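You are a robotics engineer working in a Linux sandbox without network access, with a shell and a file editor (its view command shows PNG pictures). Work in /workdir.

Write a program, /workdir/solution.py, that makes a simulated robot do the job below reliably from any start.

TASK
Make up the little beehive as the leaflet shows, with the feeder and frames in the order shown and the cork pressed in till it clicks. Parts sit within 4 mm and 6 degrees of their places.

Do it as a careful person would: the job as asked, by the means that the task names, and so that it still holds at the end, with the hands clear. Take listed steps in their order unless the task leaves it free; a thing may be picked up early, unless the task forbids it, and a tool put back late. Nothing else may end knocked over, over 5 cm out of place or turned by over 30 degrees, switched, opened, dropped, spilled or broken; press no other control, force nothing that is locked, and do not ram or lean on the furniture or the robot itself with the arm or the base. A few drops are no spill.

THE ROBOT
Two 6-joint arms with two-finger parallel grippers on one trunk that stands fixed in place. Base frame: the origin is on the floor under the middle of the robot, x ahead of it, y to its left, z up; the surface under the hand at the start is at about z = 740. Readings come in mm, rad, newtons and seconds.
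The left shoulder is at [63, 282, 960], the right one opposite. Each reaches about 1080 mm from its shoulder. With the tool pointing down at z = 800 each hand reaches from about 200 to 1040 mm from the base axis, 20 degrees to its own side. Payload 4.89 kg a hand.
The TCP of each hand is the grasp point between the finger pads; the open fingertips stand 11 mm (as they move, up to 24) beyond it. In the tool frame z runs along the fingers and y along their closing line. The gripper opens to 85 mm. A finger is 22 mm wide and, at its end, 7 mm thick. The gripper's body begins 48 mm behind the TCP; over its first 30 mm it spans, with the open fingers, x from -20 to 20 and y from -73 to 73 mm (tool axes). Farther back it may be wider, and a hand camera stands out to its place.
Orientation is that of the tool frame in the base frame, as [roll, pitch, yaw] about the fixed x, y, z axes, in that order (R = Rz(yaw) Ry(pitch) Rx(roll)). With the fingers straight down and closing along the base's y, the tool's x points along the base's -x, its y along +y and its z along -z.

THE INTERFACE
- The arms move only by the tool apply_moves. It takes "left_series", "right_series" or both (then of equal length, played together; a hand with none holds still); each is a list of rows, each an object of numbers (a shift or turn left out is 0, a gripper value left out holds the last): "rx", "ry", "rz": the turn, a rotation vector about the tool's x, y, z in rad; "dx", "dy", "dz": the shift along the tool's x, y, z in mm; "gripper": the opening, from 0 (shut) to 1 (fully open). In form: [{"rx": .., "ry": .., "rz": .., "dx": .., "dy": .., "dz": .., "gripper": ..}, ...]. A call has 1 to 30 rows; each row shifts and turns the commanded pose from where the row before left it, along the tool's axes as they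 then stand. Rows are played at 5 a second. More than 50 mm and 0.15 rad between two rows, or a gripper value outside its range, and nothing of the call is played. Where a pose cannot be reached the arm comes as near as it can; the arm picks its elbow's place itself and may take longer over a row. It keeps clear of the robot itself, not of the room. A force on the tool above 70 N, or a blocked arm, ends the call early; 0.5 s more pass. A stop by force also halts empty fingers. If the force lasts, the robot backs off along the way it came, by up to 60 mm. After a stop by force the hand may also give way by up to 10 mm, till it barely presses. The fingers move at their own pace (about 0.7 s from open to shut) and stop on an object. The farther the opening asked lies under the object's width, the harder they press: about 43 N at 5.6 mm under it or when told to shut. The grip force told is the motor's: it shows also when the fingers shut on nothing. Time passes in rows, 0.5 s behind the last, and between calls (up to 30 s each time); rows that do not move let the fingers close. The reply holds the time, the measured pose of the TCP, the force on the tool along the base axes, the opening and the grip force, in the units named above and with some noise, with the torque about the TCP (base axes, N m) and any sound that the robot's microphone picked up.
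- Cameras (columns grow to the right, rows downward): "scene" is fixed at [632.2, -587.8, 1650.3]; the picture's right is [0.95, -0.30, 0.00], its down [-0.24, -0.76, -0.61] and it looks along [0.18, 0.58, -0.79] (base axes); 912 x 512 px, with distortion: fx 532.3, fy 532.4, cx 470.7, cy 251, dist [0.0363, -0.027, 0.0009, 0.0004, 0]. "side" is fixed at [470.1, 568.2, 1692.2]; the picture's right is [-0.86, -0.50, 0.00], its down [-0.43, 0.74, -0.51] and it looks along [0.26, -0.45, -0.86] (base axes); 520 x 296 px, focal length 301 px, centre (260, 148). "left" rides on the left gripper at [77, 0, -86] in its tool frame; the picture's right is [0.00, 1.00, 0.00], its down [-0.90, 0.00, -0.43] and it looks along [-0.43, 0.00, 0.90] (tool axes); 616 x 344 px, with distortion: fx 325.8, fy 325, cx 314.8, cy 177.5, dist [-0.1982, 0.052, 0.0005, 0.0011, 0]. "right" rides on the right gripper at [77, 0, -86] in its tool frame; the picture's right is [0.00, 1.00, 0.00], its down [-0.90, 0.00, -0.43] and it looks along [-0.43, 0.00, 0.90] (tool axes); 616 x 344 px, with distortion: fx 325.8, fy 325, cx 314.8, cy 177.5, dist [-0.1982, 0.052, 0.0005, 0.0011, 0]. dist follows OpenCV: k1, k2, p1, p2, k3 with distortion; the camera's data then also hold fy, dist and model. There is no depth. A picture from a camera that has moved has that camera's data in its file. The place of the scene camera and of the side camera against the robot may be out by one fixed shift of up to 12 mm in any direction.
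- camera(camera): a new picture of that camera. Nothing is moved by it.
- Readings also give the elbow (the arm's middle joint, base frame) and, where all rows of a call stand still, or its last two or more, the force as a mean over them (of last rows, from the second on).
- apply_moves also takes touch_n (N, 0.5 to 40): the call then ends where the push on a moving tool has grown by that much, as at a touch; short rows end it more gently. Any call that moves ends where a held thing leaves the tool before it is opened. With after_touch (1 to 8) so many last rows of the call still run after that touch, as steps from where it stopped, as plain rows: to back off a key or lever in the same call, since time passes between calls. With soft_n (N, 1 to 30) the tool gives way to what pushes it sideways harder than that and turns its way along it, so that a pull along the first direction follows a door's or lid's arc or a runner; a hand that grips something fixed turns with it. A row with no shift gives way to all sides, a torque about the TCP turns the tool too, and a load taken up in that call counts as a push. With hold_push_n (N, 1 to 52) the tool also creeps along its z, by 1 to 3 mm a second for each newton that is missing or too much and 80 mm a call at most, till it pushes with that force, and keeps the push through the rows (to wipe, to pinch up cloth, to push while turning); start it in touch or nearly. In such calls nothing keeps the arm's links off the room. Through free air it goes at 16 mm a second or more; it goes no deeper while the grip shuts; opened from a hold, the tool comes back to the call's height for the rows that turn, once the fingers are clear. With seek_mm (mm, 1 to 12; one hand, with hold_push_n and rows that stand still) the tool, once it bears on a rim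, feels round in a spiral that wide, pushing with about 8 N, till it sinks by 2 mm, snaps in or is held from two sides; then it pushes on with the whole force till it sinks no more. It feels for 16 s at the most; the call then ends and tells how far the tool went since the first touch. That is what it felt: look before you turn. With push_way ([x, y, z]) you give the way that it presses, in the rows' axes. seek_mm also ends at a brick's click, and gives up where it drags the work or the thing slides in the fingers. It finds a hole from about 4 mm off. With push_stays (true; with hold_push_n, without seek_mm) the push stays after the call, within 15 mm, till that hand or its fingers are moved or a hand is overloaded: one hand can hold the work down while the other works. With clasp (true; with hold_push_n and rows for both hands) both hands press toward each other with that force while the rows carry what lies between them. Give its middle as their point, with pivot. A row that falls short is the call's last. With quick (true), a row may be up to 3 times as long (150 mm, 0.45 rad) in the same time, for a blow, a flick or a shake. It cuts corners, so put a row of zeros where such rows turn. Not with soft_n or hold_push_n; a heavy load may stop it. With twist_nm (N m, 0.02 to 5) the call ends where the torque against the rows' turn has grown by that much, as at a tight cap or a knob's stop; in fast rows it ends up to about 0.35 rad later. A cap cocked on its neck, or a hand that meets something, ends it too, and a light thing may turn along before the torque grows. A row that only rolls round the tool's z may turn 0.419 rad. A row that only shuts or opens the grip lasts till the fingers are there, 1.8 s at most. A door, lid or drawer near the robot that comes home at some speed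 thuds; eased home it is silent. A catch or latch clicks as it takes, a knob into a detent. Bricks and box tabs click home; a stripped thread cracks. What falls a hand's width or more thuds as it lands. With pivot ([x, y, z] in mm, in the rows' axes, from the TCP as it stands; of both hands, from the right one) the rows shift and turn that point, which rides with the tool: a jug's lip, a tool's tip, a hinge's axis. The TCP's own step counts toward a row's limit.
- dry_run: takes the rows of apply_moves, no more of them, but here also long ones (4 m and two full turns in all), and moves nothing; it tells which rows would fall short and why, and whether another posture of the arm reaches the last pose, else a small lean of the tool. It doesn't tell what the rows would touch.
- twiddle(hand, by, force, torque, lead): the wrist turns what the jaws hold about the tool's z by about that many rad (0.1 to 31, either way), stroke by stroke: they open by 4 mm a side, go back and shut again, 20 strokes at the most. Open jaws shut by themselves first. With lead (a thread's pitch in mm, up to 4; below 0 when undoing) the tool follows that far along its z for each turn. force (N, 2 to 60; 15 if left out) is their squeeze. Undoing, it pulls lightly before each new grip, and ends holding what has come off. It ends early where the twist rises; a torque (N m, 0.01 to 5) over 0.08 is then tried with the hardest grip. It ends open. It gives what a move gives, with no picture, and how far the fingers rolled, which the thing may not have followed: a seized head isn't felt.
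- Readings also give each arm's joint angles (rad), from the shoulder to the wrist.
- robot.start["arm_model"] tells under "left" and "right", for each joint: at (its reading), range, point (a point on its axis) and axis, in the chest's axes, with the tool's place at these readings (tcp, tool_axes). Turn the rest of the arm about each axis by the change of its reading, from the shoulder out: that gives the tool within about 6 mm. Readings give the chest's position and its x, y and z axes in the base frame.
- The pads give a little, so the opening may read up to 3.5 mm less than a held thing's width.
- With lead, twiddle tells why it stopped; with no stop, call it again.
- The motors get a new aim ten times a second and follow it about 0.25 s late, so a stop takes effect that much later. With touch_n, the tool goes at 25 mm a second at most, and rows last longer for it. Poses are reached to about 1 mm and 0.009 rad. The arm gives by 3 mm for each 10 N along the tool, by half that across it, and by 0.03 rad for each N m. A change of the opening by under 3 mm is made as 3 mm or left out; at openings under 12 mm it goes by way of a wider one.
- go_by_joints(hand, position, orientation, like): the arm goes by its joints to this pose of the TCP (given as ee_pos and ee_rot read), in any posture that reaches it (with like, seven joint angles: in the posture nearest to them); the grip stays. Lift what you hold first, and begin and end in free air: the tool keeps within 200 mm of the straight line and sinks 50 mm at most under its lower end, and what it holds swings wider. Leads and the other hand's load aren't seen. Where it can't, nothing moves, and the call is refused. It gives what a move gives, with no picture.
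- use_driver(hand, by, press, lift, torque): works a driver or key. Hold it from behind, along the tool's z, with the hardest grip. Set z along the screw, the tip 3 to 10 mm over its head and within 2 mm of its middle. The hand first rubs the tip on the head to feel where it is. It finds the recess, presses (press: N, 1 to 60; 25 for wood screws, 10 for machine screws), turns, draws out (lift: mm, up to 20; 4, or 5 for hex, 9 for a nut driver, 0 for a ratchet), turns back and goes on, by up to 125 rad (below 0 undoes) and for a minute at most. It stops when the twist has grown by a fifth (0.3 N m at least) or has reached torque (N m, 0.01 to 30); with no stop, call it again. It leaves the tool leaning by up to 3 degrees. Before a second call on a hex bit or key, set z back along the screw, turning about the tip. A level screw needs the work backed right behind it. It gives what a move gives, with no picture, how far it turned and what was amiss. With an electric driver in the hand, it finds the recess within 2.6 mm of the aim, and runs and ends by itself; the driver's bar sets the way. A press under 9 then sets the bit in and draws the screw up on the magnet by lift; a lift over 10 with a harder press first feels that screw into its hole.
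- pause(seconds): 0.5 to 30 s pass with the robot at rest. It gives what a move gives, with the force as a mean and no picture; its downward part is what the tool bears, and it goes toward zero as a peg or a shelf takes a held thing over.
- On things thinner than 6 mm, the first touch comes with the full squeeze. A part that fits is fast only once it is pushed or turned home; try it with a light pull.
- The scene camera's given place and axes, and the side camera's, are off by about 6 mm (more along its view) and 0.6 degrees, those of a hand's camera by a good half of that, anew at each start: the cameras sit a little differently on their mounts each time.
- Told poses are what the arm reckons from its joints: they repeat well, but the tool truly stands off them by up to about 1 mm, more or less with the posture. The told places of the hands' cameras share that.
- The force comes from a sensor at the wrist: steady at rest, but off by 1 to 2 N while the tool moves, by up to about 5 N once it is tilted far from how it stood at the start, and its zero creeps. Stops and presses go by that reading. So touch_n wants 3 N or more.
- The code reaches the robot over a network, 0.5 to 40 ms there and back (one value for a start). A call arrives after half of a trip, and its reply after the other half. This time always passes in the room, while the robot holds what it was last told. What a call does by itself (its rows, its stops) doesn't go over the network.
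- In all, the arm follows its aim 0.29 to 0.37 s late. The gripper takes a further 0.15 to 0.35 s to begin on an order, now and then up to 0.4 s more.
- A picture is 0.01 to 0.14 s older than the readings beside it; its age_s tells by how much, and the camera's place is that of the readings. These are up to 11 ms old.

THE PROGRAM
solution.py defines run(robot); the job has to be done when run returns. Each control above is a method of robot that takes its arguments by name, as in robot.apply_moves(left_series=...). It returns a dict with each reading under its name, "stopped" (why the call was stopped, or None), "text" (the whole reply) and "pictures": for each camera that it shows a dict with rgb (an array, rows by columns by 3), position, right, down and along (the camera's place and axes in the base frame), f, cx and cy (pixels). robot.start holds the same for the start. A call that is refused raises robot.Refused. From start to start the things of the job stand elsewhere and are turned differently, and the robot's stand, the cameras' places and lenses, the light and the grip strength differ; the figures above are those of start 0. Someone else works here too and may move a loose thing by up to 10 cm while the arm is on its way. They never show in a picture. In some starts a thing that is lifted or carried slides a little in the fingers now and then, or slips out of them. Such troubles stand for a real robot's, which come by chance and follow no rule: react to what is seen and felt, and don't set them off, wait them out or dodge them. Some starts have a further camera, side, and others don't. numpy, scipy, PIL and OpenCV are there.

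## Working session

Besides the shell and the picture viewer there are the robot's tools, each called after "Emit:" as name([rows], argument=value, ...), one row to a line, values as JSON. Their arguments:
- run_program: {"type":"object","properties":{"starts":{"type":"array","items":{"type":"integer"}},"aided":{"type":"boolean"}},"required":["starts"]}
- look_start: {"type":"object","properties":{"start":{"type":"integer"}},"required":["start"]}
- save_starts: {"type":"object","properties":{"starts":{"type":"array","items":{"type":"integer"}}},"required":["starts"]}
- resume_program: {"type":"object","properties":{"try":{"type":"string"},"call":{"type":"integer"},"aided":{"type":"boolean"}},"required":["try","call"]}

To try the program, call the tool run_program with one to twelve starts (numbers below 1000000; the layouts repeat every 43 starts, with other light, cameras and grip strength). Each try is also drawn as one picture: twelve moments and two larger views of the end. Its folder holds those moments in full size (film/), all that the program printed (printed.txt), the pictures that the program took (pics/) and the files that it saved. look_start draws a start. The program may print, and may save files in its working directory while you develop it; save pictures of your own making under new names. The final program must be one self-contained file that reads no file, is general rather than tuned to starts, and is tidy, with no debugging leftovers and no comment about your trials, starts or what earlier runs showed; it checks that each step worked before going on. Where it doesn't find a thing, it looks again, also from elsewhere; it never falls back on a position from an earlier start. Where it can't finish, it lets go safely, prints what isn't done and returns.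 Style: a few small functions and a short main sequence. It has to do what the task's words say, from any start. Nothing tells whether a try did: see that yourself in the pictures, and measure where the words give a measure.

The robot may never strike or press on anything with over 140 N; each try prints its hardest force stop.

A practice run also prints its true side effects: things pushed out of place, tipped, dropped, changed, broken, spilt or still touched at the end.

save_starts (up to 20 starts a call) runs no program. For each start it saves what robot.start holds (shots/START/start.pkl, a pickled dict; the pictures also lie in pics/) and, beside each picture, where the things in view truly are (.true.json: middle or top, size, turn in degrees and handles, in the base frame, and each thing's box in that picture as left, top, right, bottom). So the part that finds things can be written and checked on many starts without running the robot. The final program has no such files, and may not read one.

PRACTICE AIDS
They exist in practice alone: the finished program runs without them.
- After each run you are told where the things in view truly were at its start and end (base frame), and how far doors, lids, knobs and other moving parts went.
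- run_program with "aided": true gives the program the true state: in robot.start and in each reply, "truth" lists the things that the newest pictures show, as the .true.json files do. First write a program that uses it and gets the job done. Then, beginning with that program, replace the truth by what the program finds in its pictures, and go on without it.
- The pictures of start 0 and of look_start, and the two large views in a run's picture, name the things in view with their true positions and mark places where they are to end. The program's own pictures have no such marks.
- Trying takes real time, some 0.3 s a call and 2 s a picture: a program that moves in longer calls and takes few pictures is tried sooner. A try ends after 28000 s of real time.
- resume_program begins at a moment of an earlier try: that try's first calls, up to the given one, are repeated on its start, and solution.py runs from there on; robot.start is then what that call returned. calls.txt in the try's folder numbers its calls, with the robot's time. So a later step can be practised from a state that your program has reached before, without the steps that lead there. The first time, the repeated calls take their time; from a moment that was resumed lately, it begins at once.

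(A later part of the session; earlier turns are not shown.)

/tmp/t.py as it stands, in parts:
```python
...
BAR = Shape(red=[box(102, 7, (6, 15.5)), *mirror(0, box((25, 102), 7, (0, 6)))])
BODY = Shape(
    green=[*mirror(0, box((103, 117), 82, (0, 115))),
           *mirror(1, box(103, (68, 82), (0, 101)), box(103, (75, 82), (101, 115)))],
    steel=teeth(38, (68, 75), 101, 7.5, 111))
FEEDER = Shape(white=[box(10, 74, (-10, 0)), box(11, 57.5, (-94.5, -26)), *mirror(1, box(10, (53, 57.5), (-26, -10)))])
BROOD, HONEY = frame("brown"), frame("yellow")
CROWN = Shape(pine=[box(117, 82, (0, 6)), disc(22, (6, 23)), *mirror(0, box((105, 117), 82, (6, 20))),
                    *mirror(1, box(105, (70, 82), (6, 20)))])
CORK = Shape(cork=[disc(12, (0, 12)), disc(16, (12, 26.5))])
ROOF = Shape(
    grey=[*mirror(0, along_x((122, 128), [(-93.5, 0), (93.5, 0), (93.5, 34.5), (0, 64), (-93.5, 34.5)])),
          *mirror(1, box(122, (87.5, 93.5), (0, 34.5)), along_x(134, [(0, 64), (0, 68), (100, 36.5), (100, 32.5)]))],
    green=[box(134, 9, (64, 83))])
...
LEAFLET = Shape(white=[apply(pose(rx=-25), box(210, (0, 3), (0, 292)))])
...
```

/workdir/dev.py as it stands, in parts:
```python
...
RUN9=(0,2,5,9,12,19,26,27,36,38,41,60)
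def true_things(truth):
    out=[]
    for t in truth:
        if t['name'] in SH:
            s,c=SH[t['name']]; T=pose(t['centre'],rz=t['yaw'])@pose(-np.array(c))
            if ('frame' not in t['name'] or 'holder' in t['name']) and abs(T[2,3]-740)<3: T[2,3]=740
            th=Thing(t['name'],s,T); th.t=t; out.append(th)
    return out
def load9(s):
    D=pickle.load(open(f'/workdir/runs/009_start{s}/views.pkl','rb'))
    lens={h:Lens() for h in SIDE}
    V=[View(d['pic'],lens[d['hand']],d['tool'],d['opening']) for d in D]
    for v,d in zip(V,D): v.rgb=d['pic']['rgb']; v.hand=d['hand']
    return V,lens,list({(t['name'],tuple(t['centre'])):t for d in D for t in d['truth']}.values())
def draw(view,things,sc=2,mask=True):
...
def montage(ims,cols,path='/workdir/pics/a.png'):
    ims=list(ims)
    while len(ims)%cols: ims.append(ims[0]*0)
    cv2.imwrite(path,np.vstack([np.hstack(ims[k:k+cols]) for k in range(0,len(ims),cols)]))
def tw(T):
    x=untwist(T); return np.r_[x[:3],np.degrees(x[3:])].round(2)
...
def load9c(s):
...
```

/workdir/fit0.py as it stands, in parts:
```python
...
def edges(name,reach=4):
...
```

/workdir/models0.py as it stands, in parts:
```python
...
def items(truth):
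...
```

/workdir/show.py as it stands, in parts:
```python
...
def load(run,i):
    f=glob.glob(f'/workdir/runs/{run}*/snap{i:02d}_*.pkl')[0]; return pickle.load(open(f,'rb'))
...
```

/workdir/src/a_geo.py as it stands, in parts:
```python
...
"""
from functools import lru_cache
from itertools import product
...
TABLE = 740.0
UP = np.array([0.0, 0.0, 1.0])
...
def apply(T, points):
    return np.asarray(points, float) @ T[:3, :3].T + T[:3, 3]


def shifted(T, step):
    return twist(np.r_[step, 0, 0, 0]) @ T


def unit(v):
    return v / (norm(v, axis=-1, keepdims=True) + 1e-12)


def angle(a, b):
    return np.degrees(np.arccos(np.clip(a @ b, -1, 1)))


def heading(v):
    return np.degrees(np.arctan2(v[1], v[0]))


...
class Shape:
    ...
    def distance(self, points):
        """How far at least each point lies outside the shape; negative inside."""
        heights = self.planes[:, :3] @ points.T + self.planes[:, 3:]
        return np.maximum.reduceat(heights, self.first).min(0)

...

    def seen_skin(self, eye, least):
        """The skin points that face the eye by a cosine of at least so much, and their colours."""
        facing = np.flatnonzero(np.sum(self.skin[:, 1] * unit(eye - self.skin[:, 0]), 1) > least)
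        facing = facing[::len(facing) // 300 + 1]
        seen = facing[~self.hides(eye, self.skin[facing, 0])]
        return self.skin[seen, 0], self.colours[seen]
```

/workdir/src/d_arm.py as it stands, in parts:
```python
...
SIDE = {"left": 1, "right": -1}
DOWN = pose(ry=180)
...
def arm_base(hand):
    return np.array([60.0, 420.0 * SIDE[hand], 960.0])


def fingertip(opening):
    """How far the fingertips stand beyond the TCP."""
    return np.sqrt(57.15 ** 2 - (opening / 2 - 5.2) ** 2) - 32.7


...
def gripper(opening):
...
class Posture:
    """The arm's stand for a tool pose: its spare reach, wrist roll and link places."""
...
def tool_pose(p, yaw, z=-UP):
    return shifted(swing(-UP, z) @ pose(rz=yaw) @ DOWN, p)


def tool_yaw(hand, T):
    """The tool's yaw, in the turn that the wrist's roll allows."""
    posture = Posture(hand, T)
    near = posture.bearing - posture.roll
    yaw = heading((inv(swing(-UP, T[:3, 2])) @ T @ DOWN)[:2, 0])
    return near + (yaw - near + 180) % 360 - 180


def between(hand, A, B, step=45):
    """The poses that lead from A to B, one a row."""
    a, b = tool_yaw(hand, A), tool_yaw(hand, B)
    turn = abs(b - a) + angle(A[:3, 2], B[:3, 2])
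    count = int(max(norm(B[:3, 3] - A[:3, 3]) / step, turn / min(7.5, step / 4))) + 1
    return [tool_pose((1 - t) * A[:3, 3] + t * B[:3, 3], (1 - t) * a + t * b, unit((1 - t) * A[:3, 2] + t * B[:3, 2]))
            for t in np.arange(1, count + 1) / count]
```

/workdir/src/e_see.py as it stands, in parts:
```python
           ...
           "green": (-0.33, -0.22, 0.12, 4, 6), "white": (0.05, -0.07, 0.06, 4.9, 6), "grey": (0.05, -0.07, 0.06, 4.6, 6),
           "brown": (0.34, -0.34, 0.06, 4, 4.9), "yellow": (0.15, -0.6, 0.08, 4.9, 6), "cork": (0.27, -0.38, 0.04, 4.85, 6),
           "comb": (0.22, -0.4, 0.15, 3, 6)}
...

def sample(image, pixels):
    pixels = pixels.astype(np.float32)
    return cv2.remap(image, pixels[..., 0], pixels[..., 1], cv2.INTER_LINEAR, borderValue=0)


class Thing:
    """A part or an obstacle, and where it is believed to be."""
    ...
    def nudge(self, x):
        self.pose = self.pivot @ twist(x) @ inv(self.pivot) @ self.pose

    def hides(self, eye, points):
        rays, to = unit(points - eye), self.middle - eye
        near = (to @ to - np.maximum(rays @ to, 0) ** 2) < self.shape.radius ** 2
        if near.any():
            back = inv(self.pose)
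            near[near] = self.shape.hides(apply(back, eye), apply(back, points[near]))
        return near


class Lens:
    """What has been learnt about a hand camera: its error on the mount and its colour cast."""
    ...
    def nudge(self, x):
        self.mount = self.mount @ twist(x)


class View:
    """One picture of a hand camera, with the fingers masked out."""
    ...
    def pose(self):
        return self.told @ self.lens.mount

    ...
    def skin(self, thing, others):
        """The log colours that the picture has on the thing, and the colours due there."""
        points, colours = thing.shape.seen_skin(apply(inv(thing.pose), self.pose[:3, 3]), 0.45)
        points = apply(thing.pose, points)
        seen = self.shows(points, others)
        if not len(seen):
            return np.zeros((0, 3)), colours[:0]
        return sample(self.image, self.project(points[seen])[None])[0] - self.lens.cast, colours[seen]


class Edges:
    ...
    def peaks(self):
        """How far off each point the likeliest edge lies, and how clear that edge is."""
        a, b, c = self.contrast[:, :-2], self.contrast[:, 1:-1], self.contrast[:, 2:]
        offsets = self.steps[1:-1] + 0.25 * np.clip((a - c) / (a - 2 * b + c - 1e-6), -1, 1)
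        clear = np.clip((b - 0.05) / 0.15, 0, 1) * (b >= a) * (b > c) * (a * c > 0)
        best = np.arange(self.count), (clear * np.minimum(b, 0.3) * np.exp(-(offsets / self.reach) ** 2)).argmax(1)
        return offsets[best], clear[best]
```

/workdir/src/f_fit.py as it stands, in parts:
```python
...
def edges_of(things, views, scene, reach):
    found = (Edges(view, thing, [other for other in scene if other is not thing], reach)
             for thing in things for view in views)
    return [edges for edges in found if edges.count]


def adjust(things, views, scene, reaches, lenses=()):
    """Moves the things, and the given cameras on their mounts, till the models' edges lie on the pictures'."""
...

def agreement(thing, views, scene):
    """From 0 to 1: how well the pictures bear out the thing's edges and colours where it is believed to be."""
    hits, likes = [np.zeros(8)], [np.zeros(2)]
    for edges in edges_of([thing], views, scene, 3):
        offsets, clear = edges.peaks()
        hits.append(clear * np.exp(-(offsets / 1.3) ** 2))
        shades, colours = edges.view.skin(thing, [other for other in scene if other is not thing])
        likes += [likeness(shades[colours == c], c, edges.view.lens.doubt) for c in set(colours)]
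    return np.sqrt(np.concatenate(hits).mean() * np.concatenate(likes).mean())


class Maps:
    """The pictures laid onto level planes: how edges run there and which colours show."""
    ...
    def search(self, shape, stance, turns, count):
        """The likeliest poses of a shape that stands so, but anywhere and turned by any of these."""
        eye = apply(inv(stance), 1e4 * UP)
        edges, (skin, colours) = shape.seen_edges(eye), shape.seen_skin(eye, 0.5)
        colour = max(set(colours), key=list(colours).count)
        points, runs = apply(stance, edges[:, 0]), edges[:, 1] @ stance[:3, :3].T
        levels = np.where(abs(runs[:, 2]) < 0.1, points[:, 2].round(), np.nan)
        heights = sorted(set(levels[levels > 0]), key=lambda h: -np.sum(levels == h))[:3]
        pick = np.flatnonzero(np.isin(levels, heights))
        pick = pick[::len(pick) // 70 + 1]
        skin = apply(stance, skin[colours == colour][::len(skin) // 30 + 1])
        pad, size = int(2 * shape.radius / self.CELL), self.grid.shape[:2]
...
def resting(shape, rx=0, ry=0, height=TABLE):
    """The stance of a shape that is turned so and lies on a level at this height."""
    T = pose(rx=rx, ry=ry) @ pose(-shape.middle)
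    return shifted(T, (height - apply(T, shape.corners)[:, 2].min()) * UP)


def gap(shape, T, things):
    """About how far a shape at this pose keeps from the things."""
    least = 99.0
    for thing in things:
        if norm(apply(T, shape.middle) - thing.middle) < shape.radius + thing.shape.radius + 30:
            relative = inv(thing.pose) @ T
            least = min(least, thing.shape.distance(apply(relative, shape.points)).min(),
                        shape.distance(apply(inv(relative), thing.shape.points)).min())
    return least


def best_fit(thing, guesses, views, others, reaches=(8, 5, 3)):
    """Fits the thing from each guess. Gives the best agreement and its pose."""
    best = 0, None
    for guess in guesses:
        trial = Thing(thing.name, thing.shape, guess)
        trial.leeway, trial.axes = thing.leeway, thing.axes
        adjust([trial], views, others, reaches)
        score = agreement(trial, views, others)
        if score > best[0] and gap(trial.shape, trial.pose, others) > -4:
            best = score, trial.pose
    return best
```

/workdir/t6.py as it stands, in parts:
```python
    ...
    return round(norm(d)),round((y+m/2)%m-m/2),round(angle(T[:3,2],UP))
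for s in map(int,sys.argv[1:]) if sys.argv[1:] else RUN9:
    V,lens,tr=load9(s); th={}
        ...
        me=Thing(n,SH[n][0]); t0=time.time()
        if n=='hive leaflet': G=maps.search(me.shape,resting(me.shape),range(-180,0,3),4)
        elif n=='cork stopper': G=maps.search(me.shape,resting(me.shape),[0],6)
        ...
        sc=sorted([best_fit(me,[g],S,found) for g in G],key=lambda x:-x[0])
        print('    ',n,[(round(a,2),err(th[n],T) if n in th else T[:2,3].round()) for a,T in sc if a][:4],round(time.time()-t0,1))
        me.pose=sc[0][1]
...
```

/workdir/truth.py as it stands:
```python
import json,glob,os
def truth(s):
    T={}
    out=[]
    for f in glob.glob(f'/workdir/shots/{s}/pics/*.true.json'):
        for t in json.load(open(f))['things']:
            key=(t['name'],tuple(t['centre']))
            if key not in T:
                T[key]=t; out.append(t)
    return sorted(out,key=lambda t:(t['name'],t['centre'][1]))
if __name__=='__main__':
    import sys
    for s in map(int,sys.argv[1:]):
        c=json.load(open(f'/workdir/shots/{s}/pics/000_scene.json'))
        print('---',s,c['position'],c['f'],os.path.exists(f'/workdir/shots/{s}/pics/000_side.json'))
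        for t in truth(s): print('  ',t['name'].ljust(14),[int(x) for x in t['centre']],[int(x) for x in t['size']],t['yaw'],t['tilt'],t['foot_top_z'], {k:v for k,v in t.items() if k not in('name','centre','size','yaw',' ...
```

```bash
cd /workdir
python3 - <<'EOF'
p='/workdir/src/f_fit.py'; s=open(p).read()
s=s.replace('''def agreement(''','''def lock_on(thing, views, scene, reach=14):
    """Moves the thing, within its leeway, to where most of its edges meet edges of the pictures."""
    found = edges_of([thing], views, scene, reach)
    if not found:
        return
    every = sum(edges.count for edges in found) // 700 + 1
    rates = np.vstack([edges.by_thing for edges in found])[::every]
    clear = clearness(np.vstack([edges.contrast for edges in found])[::every])
    clear = np.pad(np.maximum(clear - clear.mean(1, keepdims=True), 0), ((0, 0), (1, 1)))
    best, chance = np.zeros((1, 6)), np.random.default_rng(0)
    for share in (1, 0.5, 0.3, 0.15, 0.08):
        trials = np.vstack([best, best[chance.integers(len(best), size=1200)]
                            + share * thing.leeway * chance.normal(size=(1200, 6))])
        cells = (2 * (rates @ trials.T + reach) + 1.5).clip(0, clear.shape[1] - 1).astype(int)
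        scores = np.take_along_axis(clear, cells, 1).mean(0) - 0.002 * np.sum((trials / thing.leeway) ** 2, 1)
        best = trials[np.argsort(-scores)[:int(8 + 40 * share)]]
    thing.nudge(best[0])


def agreement(''')
s=s.replace('''def best_fit(thing, guesses, views, others, reaches=(8, 5, 3)):''','''def best_fit(thing, guesses, views, others):''')
s=s.replace('''        adjust([trial], views, others, reaches)
''','''        lock_on(trial, views, others)
        adjust([trial], views, others, (4, 3))
''')
s=s.replace('''    least = 99.0
    for thing in things:
        if norm(apply(T, shape.middle) - thing.middle) < shape.radius + thing.shape.radius + 30:
            relative = inv(thing.pose) @ T
            least = min(least, thing.shape.distance(apply(relative, shape.points)).min(),
                        shape.distance(apply(inv(relative), thing.shape.points)).min())
    return least
''','''    least = 30.0
    for thing in things:
        if norm(apply(T, shape.middle) - thing.middle) < shape.radius + thing.shape.radius + least:
            relative = inv(thing.pose) @ T
            least = thing.shape.nearest(apply(relative, shape.points), least)
            least = shape.nearest(apply(inv(relative), thing.shape.points), least)
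    return least
''')
s=s.replace("shape.seen_skin(eye, 0.5)","shape.seen_skin(eye, stance[2, :3])")
open(p,'w').write(s)
p='/workdir/src/a_geo.py'; s=open(p).read()
s=s.replace('''    def hides(self, eye, points):''','''    def nearest(self, points, most):
        """The least distance of the points, if it is under the given one."""
        points = points[(np.maximum(self.low - points, points - self.high) < max(most, 0)).all(1)]
        return self.distance(points).min(initial=most)

    def hides(self, eye, points):''')
s=s[:s.index("    def seen_skin")]+'''    def seen_skin(self, eye, up):
        """The points of the upper faces that the eye sees, and their colours."""
        points, normals = self.skin.transpose(1, 0, 2)
        facing = np.flatnonzero((np.sum(normals * unit(eye - points), 1) > 0.3) & (normals @ up > 0.5))
        facing = facing[::len(facing) // 300 + 1]
        seen = facing[~self.hides(eye, points[facing])]
        return points[seen], self.colours[seen]
'''
open(p,'w').write(s)
p='/workdir/src/e_see.py'; s=open(p).read()
s=s.replace("self.pose[:3, 3]), 0.45)","self.pose[:3, 3]), thing.pose[2, :3])")
s=s.replace("clear = np.clip((b - 0.05) / 0.15, 0, 1) *","clear = clearness(b) *")
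s=s.replace('''def sample(image''','''def clearness(contrast):
    return np.clip((contrast - 0.05) / 0.15, 0, 1) * (0.6 + np.minimum(contrast, 0.4))


def sample(image''')
s=s.replace("(clear * np.minimum(b, 0.3) * np.exp(","(clear * np.exp(")
s=s.replace('"brown": (0.34, -0.34, 0.06, 4, 4.9)','"brown": (0.34, -0.34, 0.05, 4.45, 4.9)')
open(p,'w').write(s)
p='/workdir/t6.py'; s=open(p).read()
s=s.replace("G=maps.search(me.shape,resting(me.shape),range(-180,0,3),4)","G=[g@pose((k,0,0)) for g in maps.search(me.shape,resting(me.shape),range(-180,0,3),1) for k in range(-180,181,24)]")
s=s.replace("for a,T in sc if a][:4]","for a,T in uniq(sc) if a][:4]")
s=s.replace("for s in map","""def uniq(sc):
    o=[]
    for a,T in sc:
        if a and all(norm(T[:3,3]-U[:3,3])>6 for _,U in o): o.append((a,T))
    return o
for s in map""")
s=s.replace("        print('    ',n,","        if not (n in('honey frame','brood frame') and found[-1].name==n): print('    ',n[:9],")
open(p,'w').write(s)
EOF
python3 t6.py 2>&1 | sed 's/np.float64//g; s/[(,)]//g'
```

```text
0 [0.67 2 0 0.69 4 -1 0.65 3 0 0.54 2 0 0.65 3 0]
     hive leaf [0.66 2 0 0 0.56 42 0 0 0.55 35 0 0 0.53 78 0 0] 1.6
     honey fra [0.78 1 0 2 0.77 1 0 0 0.54 42 0 1 0.02 44 0 1] 1.5
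     brood fra [0.78 1 0 0 0.76 2 0 0 0.72 10 0 1 0.0 44 0 1] 1.2
     frame fee [0.71 2 0 0 0.41 256 -88 6 0.0 46 0 2] 1.5
     entrance  [0.83 2 -1 0 0.56 51 0 0 0.48 80 1 0] 0.6
     cork stop [0.85 2 -63 0] 0.2
2 [0.63 3 0 0.6 6 0 0.61 3 0 0.51 3 0 0.51 8 0]
     hive leaf [0.59 1 0 0 0.49 35 0 0 0.48 83 0 0 0.45 109 -1 0] 1.9
     honey fra [0.6 2 0 0 0.53 7 0 8 0.02 87 0 1 0.01 44 0 0] 1.5
     brood fra [0.6 1 0 1 0.52 513 -88 16 0.51 2 0 0 0.49 494 90 14] 1.3
     frame fee [0.67 1 0 6 0.44 424 -6 3 0.42 394 -7 5 0.36 337 -12 60] 1.5
     entrance  [0.78 1 0 0] 0.6
     cork stop [0.72 2 21 0] 0.2
5 [0.62 2 0 0.65 1 0 0.54 1 -1 0.5 1 0 0.41 1 0]
     hive leaf [0.63 3 0 0 0.55 15 0 0 0.51 41 0 0 0.51 38 0 0] 1.8
     honey fra [0.64 1 0 0 0.63 2 0 0 0.41 34 0 3 0.01 50 0 8] 1.5
     brood fra [0.78 1 0 1 0.71 2 0 2 0.18 57 1 14 0.0 45 0 0] 1.2
     frame fee [0.8 1 0 88 0.62 19 3 77 0.48 36 4 7 0.43 49 -3 5] 1.6
     entrance  [0.82 0 0 0 0.71 24 0 0 0.51 77 -1 0] 0.7
     cork stop [0.78 1 -78 0] 0.2
9 [0.71 1 0 0.78 1 0 0.79 1 0 0.58 1 0 0.65 12 0]
     hive leaf [0.66 0 0 0 0.55 41 0 0 0.54 53 0 0 0.54 80 0 0] 1.9
     honey fra [0.77 2 0 1 0.76 1 0 0 0.01 89 0 1 0.01 45 -1 2] 1.5
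     brood fra [0.76 2 0 1 0.72 2 -1 2 0.0 88 0 1] 1.1
     frame fee [0.77 1 0 88 0.55 27 0 93 0.4 51 1 15 0.0 480 -88 2] 1.5
     entrance  [0.85 1 0 0 0.79 9 0 0 0.64 37 0 0 0.27 26 -23 0] 0.6
     cork stop [0.78 1 25 0] 0.2
12 [0.53 2 0 0.54 4 -1 0.48 2 1 0.38 3 0 0.49 5 0]
     hive leaf [] 1.9
     honey fra [0.59 2 -1 0 0.57 2 0 0 0.01 44 0 0 0.01 84 0 5] 1.5
     brood fra [0.73 1 0 0 0.66 5 0 5 0.48 36 -1 2 0.48 39 -1 2] 1.2
     frame fee [0.58 2 0 0 0.41 569 84 12 0.4 561 83 11 0.01 38 0 8] 1.4
     entrance  [0.85 1 0 0 0.66 35 0 0] 0.5
     cork stop [0.83 1 -85 0] 0.2
19 [0.68 3 0 0.64 7 0 0.68 5 0 0.52 3 -1 0.65 7 0]
     hive leaf [0.63 2 1 0 0.57 41 0 0 0.56 62 1 0 0.55 34 0 0] 1.7
     honey fra [0.7 2 -1 1 0.68 2 -1 0 0.66 7 0 1 0.65 6 0 0] 1.3
     brood fra [0.78 1 0 0 0.77 3 -1 1 0.0 42 -1 0 0.0 86 0 0] 1.2
     frame fee [0.67 1 0 0 0.0 135 -2 3 0.0 90 -1 1] 1.6
     entrance  [0.84 1 0 0 0.7 26 0 0] 0.6
     cork stop [0.82 2 -53 0] 0.1
26 [0.66 3 0 0.69 4 0 0.7 4 1 0.48 1 0 0.71 4 0]
     hive leaf [0.6 2 0 0 0.51 42 0 0 0.5 32 0 0 0.44 82 0 0] 1.9
     honey fra [0.8 2 0 0 0.74 2 0 1 0.71 8 0 1 0.01 86 0 1] 1.6
     brood fra [0.73 2 0 1 0.72 2 0 1 0.0 44 0 1 0.0 88 0 0] 1.3
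     frame fee [0.78 1 1 6 0.04 773 -42 13 0.0 142 50 2] 1.5
     entrance  [0.83 1 0 0 0.64 36 0 0] 0.7
     cork stop [0.81 2 -90 0] 0.2
27 [0.62 2 0 0.65 4 0 0.63 3 1 0.54 2 0 0.65 5 0]
     hive leaf [0.66 array[1100. -215.] 0.54 array[1099. -249.] 0.53 array[1102. -172.] 0.51 array[1097. -299.]] 1.6
     honey fra [0.79 2 0 1 0.75 2 0 0 0.01 89 0 0 0.01 43 0 1] 1.6
     brood fra [0.71 1 0 0 0.69 1 0 0 0.16 617 -89 0 0.0 45 0 0] 1.3
     frame fee [0.78 2 -1 0 0.0 329 -90 1 0.0 289 -90 1] 1.6
     entrance  [0.86 2 0 0 0.64 40 0 0] 0.6
     cork stop [0.81 2 2 0] 0.2
36 [0.48 7 1 0.52 4 0 0.49 4 1 0.45 3 0 0.44 16 0]
     hive leaf [0.69 2 0 0 0.57 42 -1 0 0.56 52 0 0 0.55 35 -1 0] 2.1
     honey fra [0.74 2 0 0 0.69 2 0 1 0.02 87 0 1 0.01 45 0 1] 1.6
     brood fra [0.73 1 0 1 0.73 2 0 0 0.6 374 -87 5 0.0 44 0 0] 1.2
     frame fee [0.79 2 -1 88 0.53 2 -1 92 0.53 394 -85 10 0.33 564 -88 6] 1.7
     entrance  [0.82 1 0 0 0.66 60 0 0] 0.6
     cork stop [0.81 2 3 0] 0.2
38 [0.54 3 1 0.58 3 0 0.56 5 0 0.45 4 0 0.64 5 0]
     hive leaf [0.67 1 0 0 0.58 9 0 0 0.53 44 0 0 0.52 36 0 0] 1.8
     honey fra [0.83 1 0 0 0.77 2 0 0 0.01 88 0 0 0.01 52 0 7] 1.5
     brood fra [0.7 1 0 0 0.69 3 0 1 0.47 951 6 11 0.0 42 0 0] 1.2
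     frame fee [0.67 9 -1 86 0.51 19 -1 89 0.39 68 -24 12 0.0 321 56 2] 1.6
     entrance  [0.57 50 0 0] 0.6
     cork stop [0.73 2 -42 0] 0.2
41 [0.62 2 0 0.7 3 0 0.65 3 -1 0.56 3 0 0.64 3 0]
     hive leaf [0.72 3 0 0 0.6 33 0 0 0.59 37 0 0 0.58 84 0 0] 1.7
     honey fra [0.81 2 0 0 0.77 2 0 0 0.01 44 0 0 0.01 89 0 0] 1.5
     brood fra [0.78 1 0 0 0.77 1 0 0 0.58 620 -90 5 0.56 597 -89 2] 1.2
     frame fee [0.76 2 0 1 0.01 136 86 2] 1.4
     entrance  [0.87 1 0 0 0.64 52 0 0] 0.5
     cork stop [0.83 1 -64 0] 0.2
60 [0.63 4 0 0.8 2 0 0.7 2 0 0.57 4 -1 0.77 2 0]
     hive leaf [0.69 array[1053.  -87.] 0.6 array[1053.  -75.] 0.56 array[1053. -122.] 0.54 array[1052. -172.]] 1.7
     honey fra [0.78 2 0 0 0.75 2 0 0 0.68 10 0 5 0.01 48 -1 4] 1.5
     brood fra [0.75 2 0 1 0.74 1 0 0 0.57 555 89 8 0.53 557 89 4] 1.2
     frame fee [0.81 3 -1 1 0.0 146 66 1] 1.5
     entrance  [0.79 2 0 0 0.11 116 -17 0] 0.6
     cork stop [0.83 2 -15 0] 0.2
```

```bash
cd /workdir && cat > t7.py <<'EOF'
from dev import *
V,lens,th=load9c(12)
S=[V[i] for i in(0,1,2,3,7,8,9,10)]
maps=Maps(S,(380,-700),(1300,700))
L=[t for t in th if t.name=='hive leaflet'][0]
G=maps.search(LEAFLET,resting(LEAFLET),range(-180,0,3),4); print([(g[:2,3].round(),round(heading(g[:2,0]))) for g in G],L.pose[:2,3])
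ims=[draw(V[9],[L],1.4,False)]
V,lens,th=load9c(38)
S=[V[i] for i in(0,1,2,3,7,8,9,10)]
f=[t for t in th if t.name=='frame feeder'][0]; o=[t for t in th if t is not f]
res=[]
for yaw in(-150,30):
  for ry in(79,90,101):
    T=pose(f.t['centre'],ry=ry,rz=yaw)@pose(-FEEDER.middle); me=Thing('f',FEEDER); me.leeway=LOOSE
    me.pose=T; a0=agreement(me,S,o)
    a,U=best_fit(me,[T],S,[]); print(yaw,ry,round(a0,2),round(a,2),tw(inv(T)@U),gap(FEEDER,U,o)); res.append((a,U))
f.pose=max(res,key=lambda x:x[0])[1]
for i in(2,9,11): ims.append(draw(V[i],th,1.4,False))
montage(ims,2)
EOF
python3 t7.py
```

```text
[(array([1053.,  -79.]), -93), (array([ 852., -201.]), -180), (array([1053.,  -43.]), -93), (array([ 831., -193.]), -177)] [1052.05848061  -57.64964832]
-150 79 0.58 0.58 [ 0.36 -0.5   0.45  0.29  1.15 -0.32] -4.217619810920166
-150 90 0.43 0.52 [-1.75 -1.83 19.78  1.43 -0.86  1.02] -4.439511349401608
-150 101 0.47 0.52 [-2.29  0.31 12.68 -0.18 -9.84 -0.93] -4.814562124855833
30 79 0.61 0.62 [-1.44  0.18  0.9   0.66 -2.8  -1.64] -4.8100065875921985
30 90 0.57 0.75 [ 8.22 -0.32 -1.35  0.61 10.22  0.24] -0.907966396935322
30 101 0.76 0.75 [-0.67 -0.31 -0.62  0.58 -0.78  0.28] -0.9316586310965143
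```

View /workdir/pics/a.png

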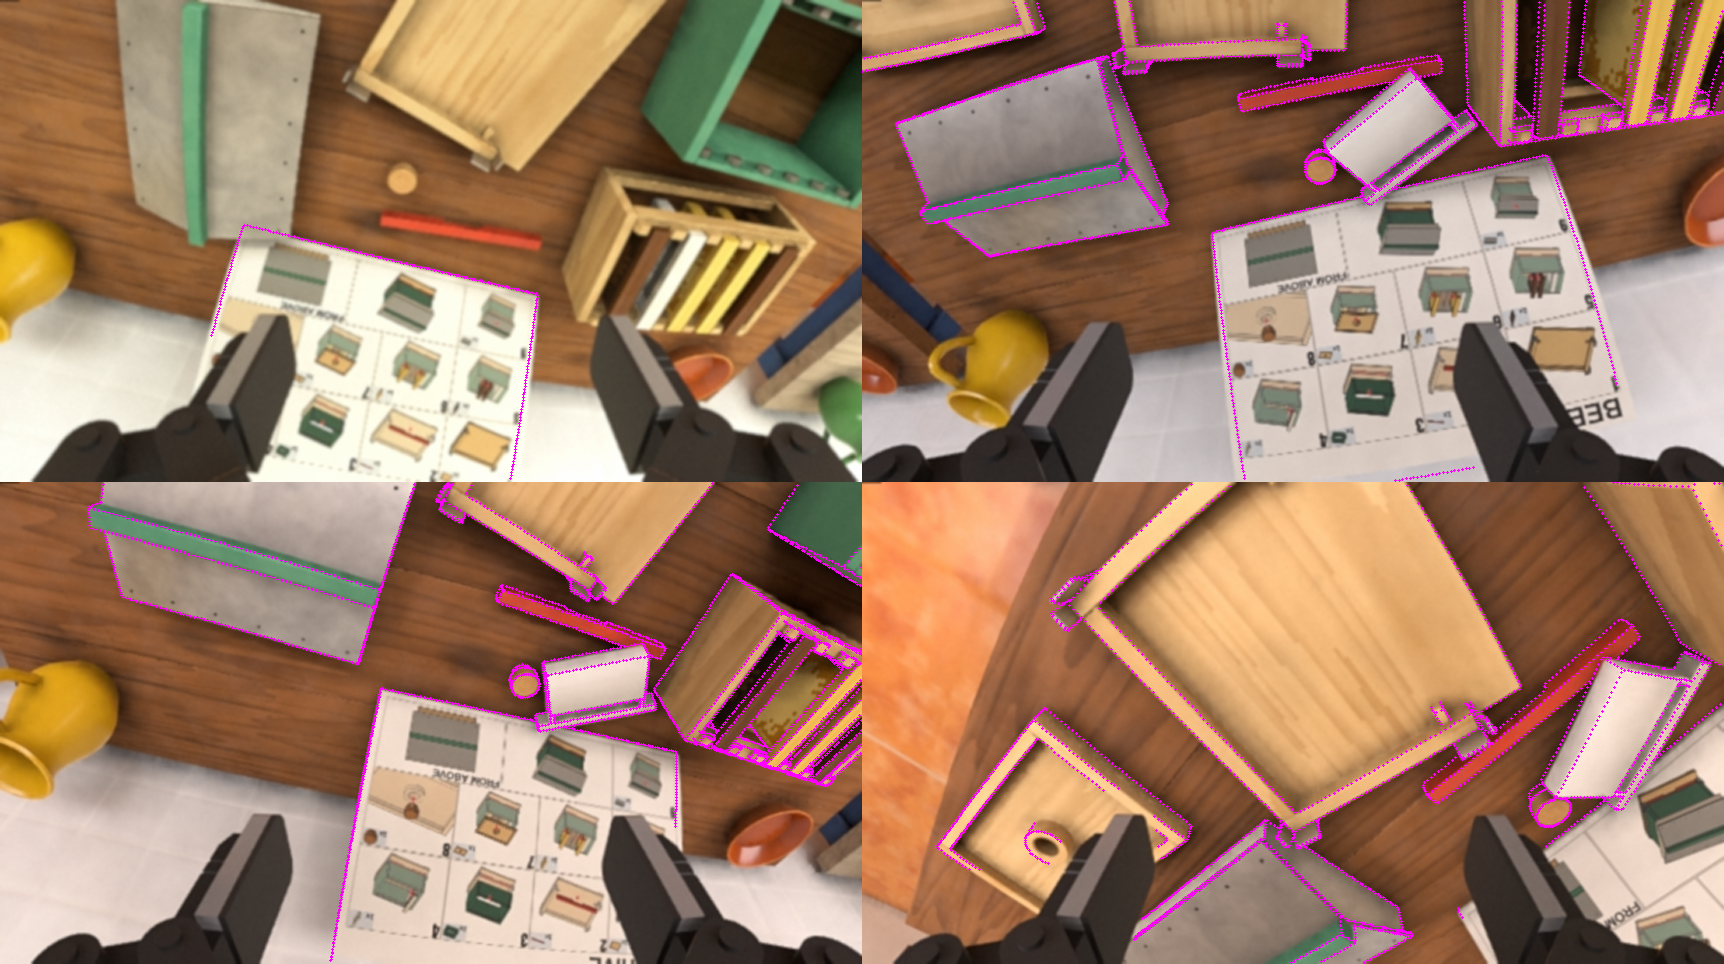

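```bash
cd /workdir && sed -i 's/^LEAFLET = .*/LEAFLET = Shape(white=[along_x(210, [(0, 0), (188, 264), (193, 260), (193, 0)])])/' src/b_parts.py && cat >> dev.py <<'EOF'
from truth import truth
def layout(s):
    th=true_things(truth(s))
    for t in th:
        if t.t['tilt']:
            c=[pose(t.t['centre'],ry=sg*t.t['tilt'],rz=t.t['yaw']+k)@pose(-t.shape.middle) for k in(0,180) for sg in(1,)] if t.t['tilt']>45 else [pose(t.t['centre'],rx=sg*t.t['tilt'],rz=t.t['yaw'])@pose(-t.shape.middle) for sg in(1,-1)]
            t.alt=c; t.pose=max(c,key=lambda T:gap(t.shape,T,[o for o in th if o is not t]))
    return th
EOF
python3 - <<'EOF'
from dev import *
for s in range(43):
    th=layout(s); o=[]
    for i,a in enumerate(th):
        for b in th[:i]:
            if {a.name,b.name}<={'frame holder','honey frame','brood frame'}: continue
            g=gap(a.shape,a.pose,[b])
            if g<8 and not(a.t['centre'][2]==801 or b.t['centre'][2]==801): o.append((a.name.split()[-1],b.name.split()[-1],round(g)))
    if o or not any(t.name=='hive leaflet' for t in th): print(s,o,'' if any(t.name=='hive leaflet' for t in th) else 'NO LEAFLET', len(th))
EOF
```

```text
0 [] NO LEAFLET 12
1 [('feeder', 'bar', 5)] NO LEAFLET 12
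2 [('holder', 'feeder', 0)] NO LEAFLET 12
3 [] NO LEAFLET 12
4 [] NO LEAFLET 12
5 [('feeder', 'bar', 3)] NO LEAFLET 12
6 [] NO LEAFLET 12
7 [] NO LEAFLET 12
8 [] NO LEAFLET 12
9 [] NO LEAFLET 12
10 [] NO LEAFLET 11
11 [] NO LEAFLET 11
12 [] NO LEAFLET 12
13 [('holder', 'feeder', 4)] NO LEAFLET 12
14 [] NO LEAFLET 12
15 [] NO LEAFLET 12
16 [] NO LEAFLET 12
17 [('feeder', 'bar', 6)] NO LEAFLET 12
18 [] NO LEAFLET 12
19 [] NO LEAFLET 11
20 [] NO LEAFLET 11
21 [] NO LEAFLET 12
22 [] NO LEAFLET 12
24 [] NO LEAFLET 12
25 [] NO LEAFLET 12
26 [('holder', 'feeder', 0)] NO LEAFLET 12
27 [] NO LEAFLET 11
28 [] NO LEAFLET 12
29 [] NO LEAFLET 12
30 [] NO LEAFLET 12
31 [] NO LEAFLET 12
32 [('feeder', 'bar', 7)] NO LEAFLET 12
33 [] NO LEAFLET 12
34 [] NO LEAFLET 11
35 [] NO LEAFLET 12
36 [('feeder', 'bar', 1), ('holder', 'feeder', 4)] NO LEAFLET 12
37 [] NO LEAFLET 12
38 [('feeder', 'stopper', 8), ('feeder', 'bar', -1)] NO LEAFLET 11
39 [] NO LEAFLET 12
40 [] NO LEAFLET 12
41 [] NO LEAFLET 11
42 [] NO LEAFLET 12
```

```bash
cd /workdir && sed -i "s/^def true_things(truth):/def true_things(truth):\n    truth=[dict(t,name='hive leaflet') if 'leaflet' in t['name'] else t for t in truth]/" dev.py; python3 truth.py 12 | head -20; python3 - <<'EOF'
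from dev import *
print(truth.__module__, [t['name'] for t in truth(12)], [t.name for t in layout(12)])
EOF
ls shots/12 shots/12/pics
```

```text
--- 12 [586.8, 448.1, 1678.7] 457.3 True
   brood frame    [918, 193, 800] [20, 148, 97] -82.0 0 [752.0, 849.0] 
   brood frame    [894, 367, 800] [20, 148, 97] -82.0 0 [752.0, 849.0] 
   cork stopper   [912, -79, 753] [32, 32, 27] 87.0 0 [740.0, 766.0] 
   crown board    [646, -404, 751] [234, 164, 23] -87.0 0 [740.0, 763.0] 
   entrance bar   [972, 10, 748] [204, 14, 16] 94.0 0 [740.0, 755.0] 
   frame feeder   [912, 237, 801] [22, 148, 95] -82.0 0 [754.0, 849.0] 
   frame holder   [906, 280, 793] [256, 164, 107] -82.0 0 [740.0, 847.0] 
   hive body      [675, 262, 797] [234, 164, 115] -86.0 0 [740.0, 855.0] 
   hive floor     [723, -23, 766] [247, 210, 52] 162.0 0 [740.0, 792.0] 
   hive roof      [886, -294, 782] [268, 200, 84] -1.0 0 [740.0, 824.0] 
   honey frame    [906, 280, 800] [20, 148, 97] -82.0 0 [752.0, 849.0] 
   honey frame    [900, 324, 800] [20, 148, 97] -82.0 0 [752.0, 849.0] 
truth ['brood frame', 'brood frame', 'cork stopper', 'crown board', 'entrance bar', 'frame feeder', 'frame holder', 'hive body', 'hive floor', 'hive roof', 'honey frame', 'honey frame'] ['brood frame', 'brood frame', 'cork stopper', 'crown board', 'entrance bar', 'frame feeder', 'frame holder', 'hive body', 'hive floor', 'hive roof', 'honey frame', 'honey frame']
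shots/12:
pics
start.pkl

shots/12/pics:
000_left.json
000_left.png
000_left.true.json
000_right.json
000_right.png
000_right.true.json
000_scene.json
000_scene.png
000_scene.true.json
000_side.json
000_side.png
000_side.true.json
```

```bash
cd /workdir && python3 - <<'EOF'
p='/workdir/src/d_arm.py'; s=open(p).read()
s=s[:s.index("def between(")]+'''def between(hand, A, B, step=32):
    """The poses that lead smoothly from A to B, one a row."""
    a, b = tool_yaw(hand, A), tool_yaw(hand, B)
    turn = abs(b - a) + angle(A[:3, 2], B[:3, 2])
    count = int(max(norm(B[:3, 3] - A[:3, 3]) / step, turn / min(5.5, step / 3))) + 1
    shares = np.arange(1, count + 1) / count
    shares -= 0.4 * np.sin(2 * np.pi * shares) / (2 * np.pi)
    return [tool_pose((1 - t) * A[:3, 3] + t * B[:3, 3], (1 - t) * a + t * b, unit((1 - t) * A[:3, 2] + t * B[:3, 2]))
            for t in shares]


def through(hand, stops, step=32):
    return [T for A, B in zip(stops, stops[1:]) for T in between(hand, A, B, step)]
'''
open(p,'w').write(s)
EOF
cat > src/g_plan.py <<'EOF'


# ---------------------------------------------------------------- grasps

class Grasp:
    """A pinch on a part. hold is the tool's pose in the part's frame; a rough one only serves to move it aside."""

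    def __init__(self, hold, width, play, cost, rough):
        self.hold, self.width, self.play, self.cost, self.rough = hold, width, play, cost, rough


def pinches(point, axes, width, play, shifts, leans, rolls=(0,), cost=0, rough=False):
    """Pinches whose fingertips reach down to the point. axes is the tool's turn; shifts along its x have costs."""
    for flip, (shift, dearer), lean, roll in product((0, 180), shifts.items(), leans, rolls):
        back = 11 * abs(np.sin(np.radians(lean))) + (width / 2 + 8) * abs(np.sin(np.radians(roll)))
        hold = (shifted(axes, point) @ pose(rz=flip) @ pose((shift, 0, -back), rx=roll) @ pose(ry=lean)
                @ pose((0, 0, -fingertip(width))))
        yield Grasp(hold, width, play, cost + dearer + (lean / 20) ** 2 + abs(roll) / 3, rough or roll != 0)


def both_ways(*angles):
    return [0, *angles, *(-a for a in angles)]


def round_pinches(height, width, leans, **more):
    return [g for turn in range(0, 180, 15)
            for g in pinches((0, 0, height), pose(rz=turn) @ DOWN, width, 9, {0: 0}, leans, **more)]


def frame_pinches():
    """By the top bar from above, and by a lug or through the feeder's window where the frame lies flat."""
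    across, shifts = pose(rz=90) @ DOWN, {14: 0, 0: 1, -14: 2, 34: 3, -34: 4}
    found = [*pinches((0, 0, -11), across, 20, 7, shifts, both_ways(10, 20, 30, 40)),
             *pinches((0, 0, -24), across, 20, 7, {0: 0, 34: 1, -34: 1}, both_ways(20, 40), (-28, -16, 16, 28))]
    for side in (1, -1):
        flat = pose(ry=-90 * side) @ pose(rz=90)
        found += pinches((-7 * side, 0, -5), flat, 10, 9, {73: 0, -73: 0}, both_ways(15, 30), rough=True)
        found += pinches((4 * side, 0, -5), flat, 10, 4, {0: 1, 30: 2, -30: 2}, [0], rough=True)
    return found


GRASPS = {
    BAR: [*pinches((0, 0, 2.5), DOWN, 14, 8, {40: 0, 62: 1, 0: 3, -40: 3, -62: 4, 84: 4, -84: 5},
                   both_ways(12, 24, 36, 48), both_ways(12, 22))],
    BODY: [g for y in (75, -75) for g in pinches((0, y, 83), DOWN, 14, 10, {0: 0}, both_ways(10, 20, 30))],
    CROWN: round_pinches(8, 44, both_ways(12, 24)),
    CORK: round_pinches(14.5, 32, both_ways(12, 24)) + round_pinches(4, 32, both_ways(24, 36, 48), rough=True),
    ROOF: [*pinches((0, 0, 67), DOWN, 18, 9, {0: 0}, both_ways(10, 20, 30))],
    **dict.fromkeys((FEEDER, BROOD, HONEY), frame_pinches())}


# ---------------------------------------------------------------- room and routes

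def lowest(shape, T):
    return apply(T, shape.corners)[:, 2].min()


def room(hand, T, opening, things):
    """How far the gripper and the arm keep from the table and the things; negative also out of reach."""
    posture, shape = Posture(hand, T), gripper(round(opening))
    if not posture.fine:
        return -1
    links = [thing.shape.nearest(apply(inv(thing.pose), posture.links), 90) for thing in things]
    least = min(min([posture.links[:, 2].min() - TABLE, *links]) - 55, lowest(shape, T) - TABLE)
    return min(least, gap(shape, T, things)) if least > 0 else least


def headway(shape, T, things):
    """How high a shape must rise straight up from this pose to come clear; None if it is pinned."""
    for rise in range(8, 170, 8):
        space = gap(shape, shifted(T, rise * UP), things)
        if space < -2.5:
            return None
        if space > 10 and rise > 20:
            break
    return rise


def widest(hand, T, grasp, things, others):
    """The opening with which the hand best comes to this pose or leaves it, and the room it then has."""
    if room(hand, T, grasp.width, others) < 0.5:
        return 0, -1
    back = T @ pose((0, 0, -BACK))
    options = [(min(room(hand, T, width, things), room(hand, back, width, things)), width)
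               for width in (grasp.width + 2 * grasp.play, grasp.width + grasp.play + 3, grasp.width + 6)]
    space, opening = max(options, key=lambda option: min(option[0], 2) + 0.01 * option[1])
    return opening, space


BACK = 34


class Site:
    """A pose where a part is to be taken or left, among the other things."""

    def __init__(self, shape, T, others):
        self.shape, self.pose, self.others = shape, T, others

    @cached_property
    def rise(self):
        return headway(self.shape, self.pose, self.others)

    @lru_cache(maxsize=20000)
    def cost(self, hand, grasp):
        """How awkward the grasp is here; infinite if there is no reach or no room for it."""
        T = self.pose @ grasp.hold
        posture = Posture(hand, T)
        if not posture.fine or self.rise is None or lowest(gripper(grasp.width + 6), T) < TABLE:
            return np.inf
        top = shifted(T, self.rise * UP)
        space = self.opening(hand, grasp)[1]
        if space < 0.5 or min(room(hand, U, grasp.width, self.others) for U in (top, (T + top) / 2)) < 2:
            return np.inf
        return 3 / space + 12 / Posture(hand, top).spare + max(0, abs(posture.roll) - 140) / 15

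    def opening(self, hand, grasp):
        itself = Thing("", self.shape, self.pose)
        return widest(hand, self.pose @ grasp.hold, grasp, [*self.others, itself], self.others)


def cheapest(source, targets, rough):
    """The best (cost, hand, grasp, target) that takes a part from the source to one of the targets."""
    best = np.inf, None, None, None
    for grasp in sorted(GRASPS[source.shape], key=lambda g: g.cost):
        if grasp.cost > best[0] - 2:
            break
        for hand, target in product(SIDE, targets) if rough or not grasp.rough else ():
            if source.cost(hand, grasp) < np.inf:
                cost = grasp.cost + source.cost(hand, grasp) + target.cost(hand, grasp)
                best = min(best, (cost, hand, grasp, target), key=lambda plan: plan[0])
    return best
EOF
sed -i 's/^from functools import lru_cache/from functools import cached_property, lru_cache/' src/a_geo.py
cat > t8.py <<'EOF'
from dev import *
import os
if not os.path.exists('leaf.pkl'):
    out={}
    for s in range(43):
        st=pickle.load(open(f'shots/{s}/start.pkl','rb')); far=pose((0,0,3000))
        V=[View(st['pictures'][c],Lens(),far,85) for c in('scene','side') if c in st['pictures']]
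        for v in V: v.free[:]=1
        th=layout(s); maps=Maps(V,(800,-500),(1250,500))
        G=[g@pose((k,0,0)) for g in maps.search(LEAFLET,resting(LEAFLET),range(-96,-83,2),3) for k in range(-150,151,25)]
        a,T=best_fit(Thing('l',LEAFLET),G,V[:1],[]); out[s]=T; print(s,round(a,2),T[:2,3].round(),round(gap(LEAFLET,T,th)),end=' | ')
    pickle.dump(out,open('leaf.pkl','wb'))
EOF
python3 t8.py
```

```text
0 0.51 [1094.   71.] 25 | 1 0.49 [945. -20.] 19 | 2 0.39 [ 879. -131.] -8 | 3 0.47 [ 876. -139.] 11 | 4 0.57 [1028.  -16.] 30 | 5 0.52 [968.  22.] -3 | 6 0.61 [946. -35.] -7 | 7 0.59 [ 975. -128.] 5 | 8 0.39 [933. -89.] 19 | 9 0.54 [951.   5.] 26 | 10 0.54 [1075. -151.] 23 | 11 0.45 [997. -56.] 30 | 12 0.56 [1007.  -53.] -7 | 13 0.46 [978.  57.] 7 | 14 0.45 [983. -86.] 12 | 15 0.48 [911.  99.] 19 | 16 0.53 [1050.   20.] 30 | 17 0.53 [1018.  -98.] -8 | 18 0.46 [879.  66.] 21 | 19 0.58 [1017.   48.] 23 | 20 0.58 [ 914. -119.] 0 | 21 0.52 [945. -20.] 30 | 22 0.46 [1019.  -52.] 5 | 23 0.48 [ 883. -104.] -4 | 24 0.46 [1043.  212.] 30 | 25 0.51 [963. -22.] 9 | 26 0.54 [970. -64.] 30 | 27 0.62 [1061. -218.] 5 | 28 0.56 [1049.  -63.] 30 | 29 0.59 [996. -84.] 30 | 30 0.54 [1036.  -67.] 30 | 31 0.45 [899.  78.] -8 | 32 0.51 [ 928. -126.] 24 | 33 0.49 [876.   5.] 8 | 34 0.55 [ 981. -142.] -4 | 35 0.49 [948. -97.] 14 | 36 0.5 [ 947. -108.] 30 | 37 0.5 [1046.  -98.] 30 | 38 0.52 [951. 131.] -2 | 39 0.5 [939. -70.] 30 | 40 0.57 [984.  22.] 30 | 41 0.41 [1040. -116.] 24 | 42 0.59 [956.  18.] -9 | 
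```

```bash
cd /workdir && cat >> src/g_plan.py <<'EOF'


def spare_sites(shape, stance, area, things, near):
    """Free places on the table within the area, those near the point and the robot first."""
    low, high = area.min_bound, area.max_bound
    spots = np.mgrid[low[0]:high[0]:25, low[1]:high[1]:25].reshape(2, -1).T
    for spot in spots[np.argsort(norm(spots - near[:2], axis=1) + spots[:, 0])]:
        for turn in range(0, 360, 15):
            T = pose((*spot, 0), rz=turn) @ stance
            outside = apply(T, shape.corners)[:, :2] @ area.equations[:, :2].T + area.equations[:, 2]
            space = gap(shape, T, things) if outside.max() < 0 else 0
            if space > 16:
                yield Site(shape, T, things)
            elif min(thing.shape.distance(apply(inv(thing.pose), [[*spot, TABLE + 8]]))[0] for thing in things) < 20:
                break


def climb(hand, T, height, inward):
    """Poses from T up to the height, drawn toward the shoulder by so much and as far as the reach demands."""
    poses, way, drawn = [T], unit((arm_base(hand) - T[:3, 3]) * (1, 1, 0)), 0
    for rise in np.linspace(0, height - T[2, 3], 5)[1:] if height > T[2, 3] + 1 else ():
        while drawn < 250 and Posture(hand, shifted(T, rise * UP + drawn * way)).spare < 10:
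            drawn += 8
        poses.append(shifted(T, rise * UP + drawn * way))
    return poses[::1 if drawn else 4] + [shifted(poses[-1], inward * way)] * (inward > 0)


def route(hand, A, B, opening, things, load=None):
    """The stops on a clear way from A over the tops of the things to B, as a list to above B and one down to it."""
    hanging = [(gripper(round(opening)), np.eye(4))] + ([(load.shape, inv(load.hold))] if load else [])
    ceiling = max(apply(t.pose, t.shape.corners)[:, 2].max() for t in things if t.shape is not LEAFLET) + 25

    def clear(T):
        return room(hand, T, opening, things) > 1 and all(
            gap(shape, T @ offset, things) > 3 and lowest(shape, T @ offset) > TABLE + 3 for shape, offset in hanging[1:])

    for extra, inward in sorted(product((0, 40, 100, 180), (0, 50, 120, 220)), key=sum):
        up, down = (climb(hand, T, T[2, 3] + ceiling + extra - min(lowest(shape, T @ offset) for shape, offset in hanging),
                          inward) for T in (A, B))
        if all(map(clear, through(hand, up + down[::-1], 24))):
            return up[1:] + down[-1:], down[-2::-1]
    return None
EOF
cat > t9.py <<'EOF'
from dev import *
leaf=pickle.load(open('leaf.pkl','rb'))
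def scene(s):
    th=layout(s); T=leaf[s].copy(); h=[t for t in th if t.name=='frame holder'][0]
    T[0,3]=max(T[0,3],h.pose[0,3]+145)
    while gap(LEAFLET,T,th)<10: T[0,3]+=4
    if s in RUN9:
        L=[t for t in true_things(load9(s)[2]) if t.name=='hive leaflet']
        if L: T=L[0].pose
    return th+[Thing('leaflet',LEAFLET,T)]
ORDER=[('entrance bar',(0,-75,23)),('hive body',(0,0,39)),('frame feeder',(-76,0,150)),('brood frame',(0,0,150)),('brood frame',(38,0,150)),('honey frame',(-38,0,150)),('honey frame',(76,0,150)),('crown board',(0,0,154)),('cork stopper',(0,0,165)),('hive roof',(0,0,154))]
def desc(plan,src):
    c,h,g,t=plan; T=src.pose@g.hold
    return f"{h[0]}{c:.0f}/l{angle(T[:3,2],-UP):.0f}{'R' if g.rough else ''}"
if __name__=='__main__':
  for s in list(map(int,sys.argv[1:])) or range(43):
    t0=time.time(); th=scene(s); fl=[t for t in th if t.name=='hive floor'][0]; done=[]; o=[]
    area=ConvexHull(np.vstack([apply(t.pose,t.shape.corners)[:,:2] for t in th if t.shape is not LEAFLET]))
    tool={h:tool_pose((380,540*SIDE[h],1120),0) for h in SIDE}
    for n,p in ORDER:
        part=[t for t in th if t.name==n and t not in done][0]; others=[t for t in th if t is not part]
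        goals=[Site(part.shape,fl.pose@pose(p,rz=a),others) for a in range(0,360,30 if part.shape is CORK else 180)]
        src=Site(part.shape,part.pose,others); plan=cheapest(src,goals,False); txt=''
        if plan[0]>14:
            ok=[(g.cost+src.cost(h,g),h,g) for g in GRASPS[part.shape] for h in SIDE if src.cost(h,g)<np.inf]
            txt=f'[{len(ok)} picks, direct {plan[0]:.0f}]'; k=0
            if ok:
              for k,site in enumerate(spare_sites(part.shape,resting(part.shape),area,others,part.middle)):
                second=cheapest(site,goals,False) if k<3000 else None
                if second is None: break
                if second[0]<12:
                    first=cheapest(src,[site],True)
                    if first[0]<np.inf: txt+=desc(first,src)+f'>#{k}{site.pose[:2,3].round()}>'; plan=second; src=site; break
        if plan[1]:
            c,h,g,t=plan; part.hold=g.hold
            r1=route(h,tool[h],src.pose@g.hold@pose((0,0,-BACK)),src.opening(h,g)[0],others+[Thing('',part.shape,src.pose)])
            r2=route(h,shifted(src.pose@g.hold,src.rise*UP),shifted(t.pose@g.hold,t.rise*UP),g.width,others,part)
            txt+=desc(plan,src)+('' if r1 else ' NOROUTE1')+('' if r2 else ' NOROUTE2')
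        else: txt+=f'FAIL(rise {src.rise},{goals[0].rise})'
        if not(plan[0]<4 and len(txt)<7): o.append(n.split()[-1 if 'frame' not in n or 'feeder' in n else 0]+':'+txt)
        part.pose=goals[0].pose; done.append(part)
    print(s,f'{time.time()-t0:.0f}s',' '.join(o),flush=True)
EOF
timeout 500 python3 t9.py 18 0 27
```

```text
(no output)
```

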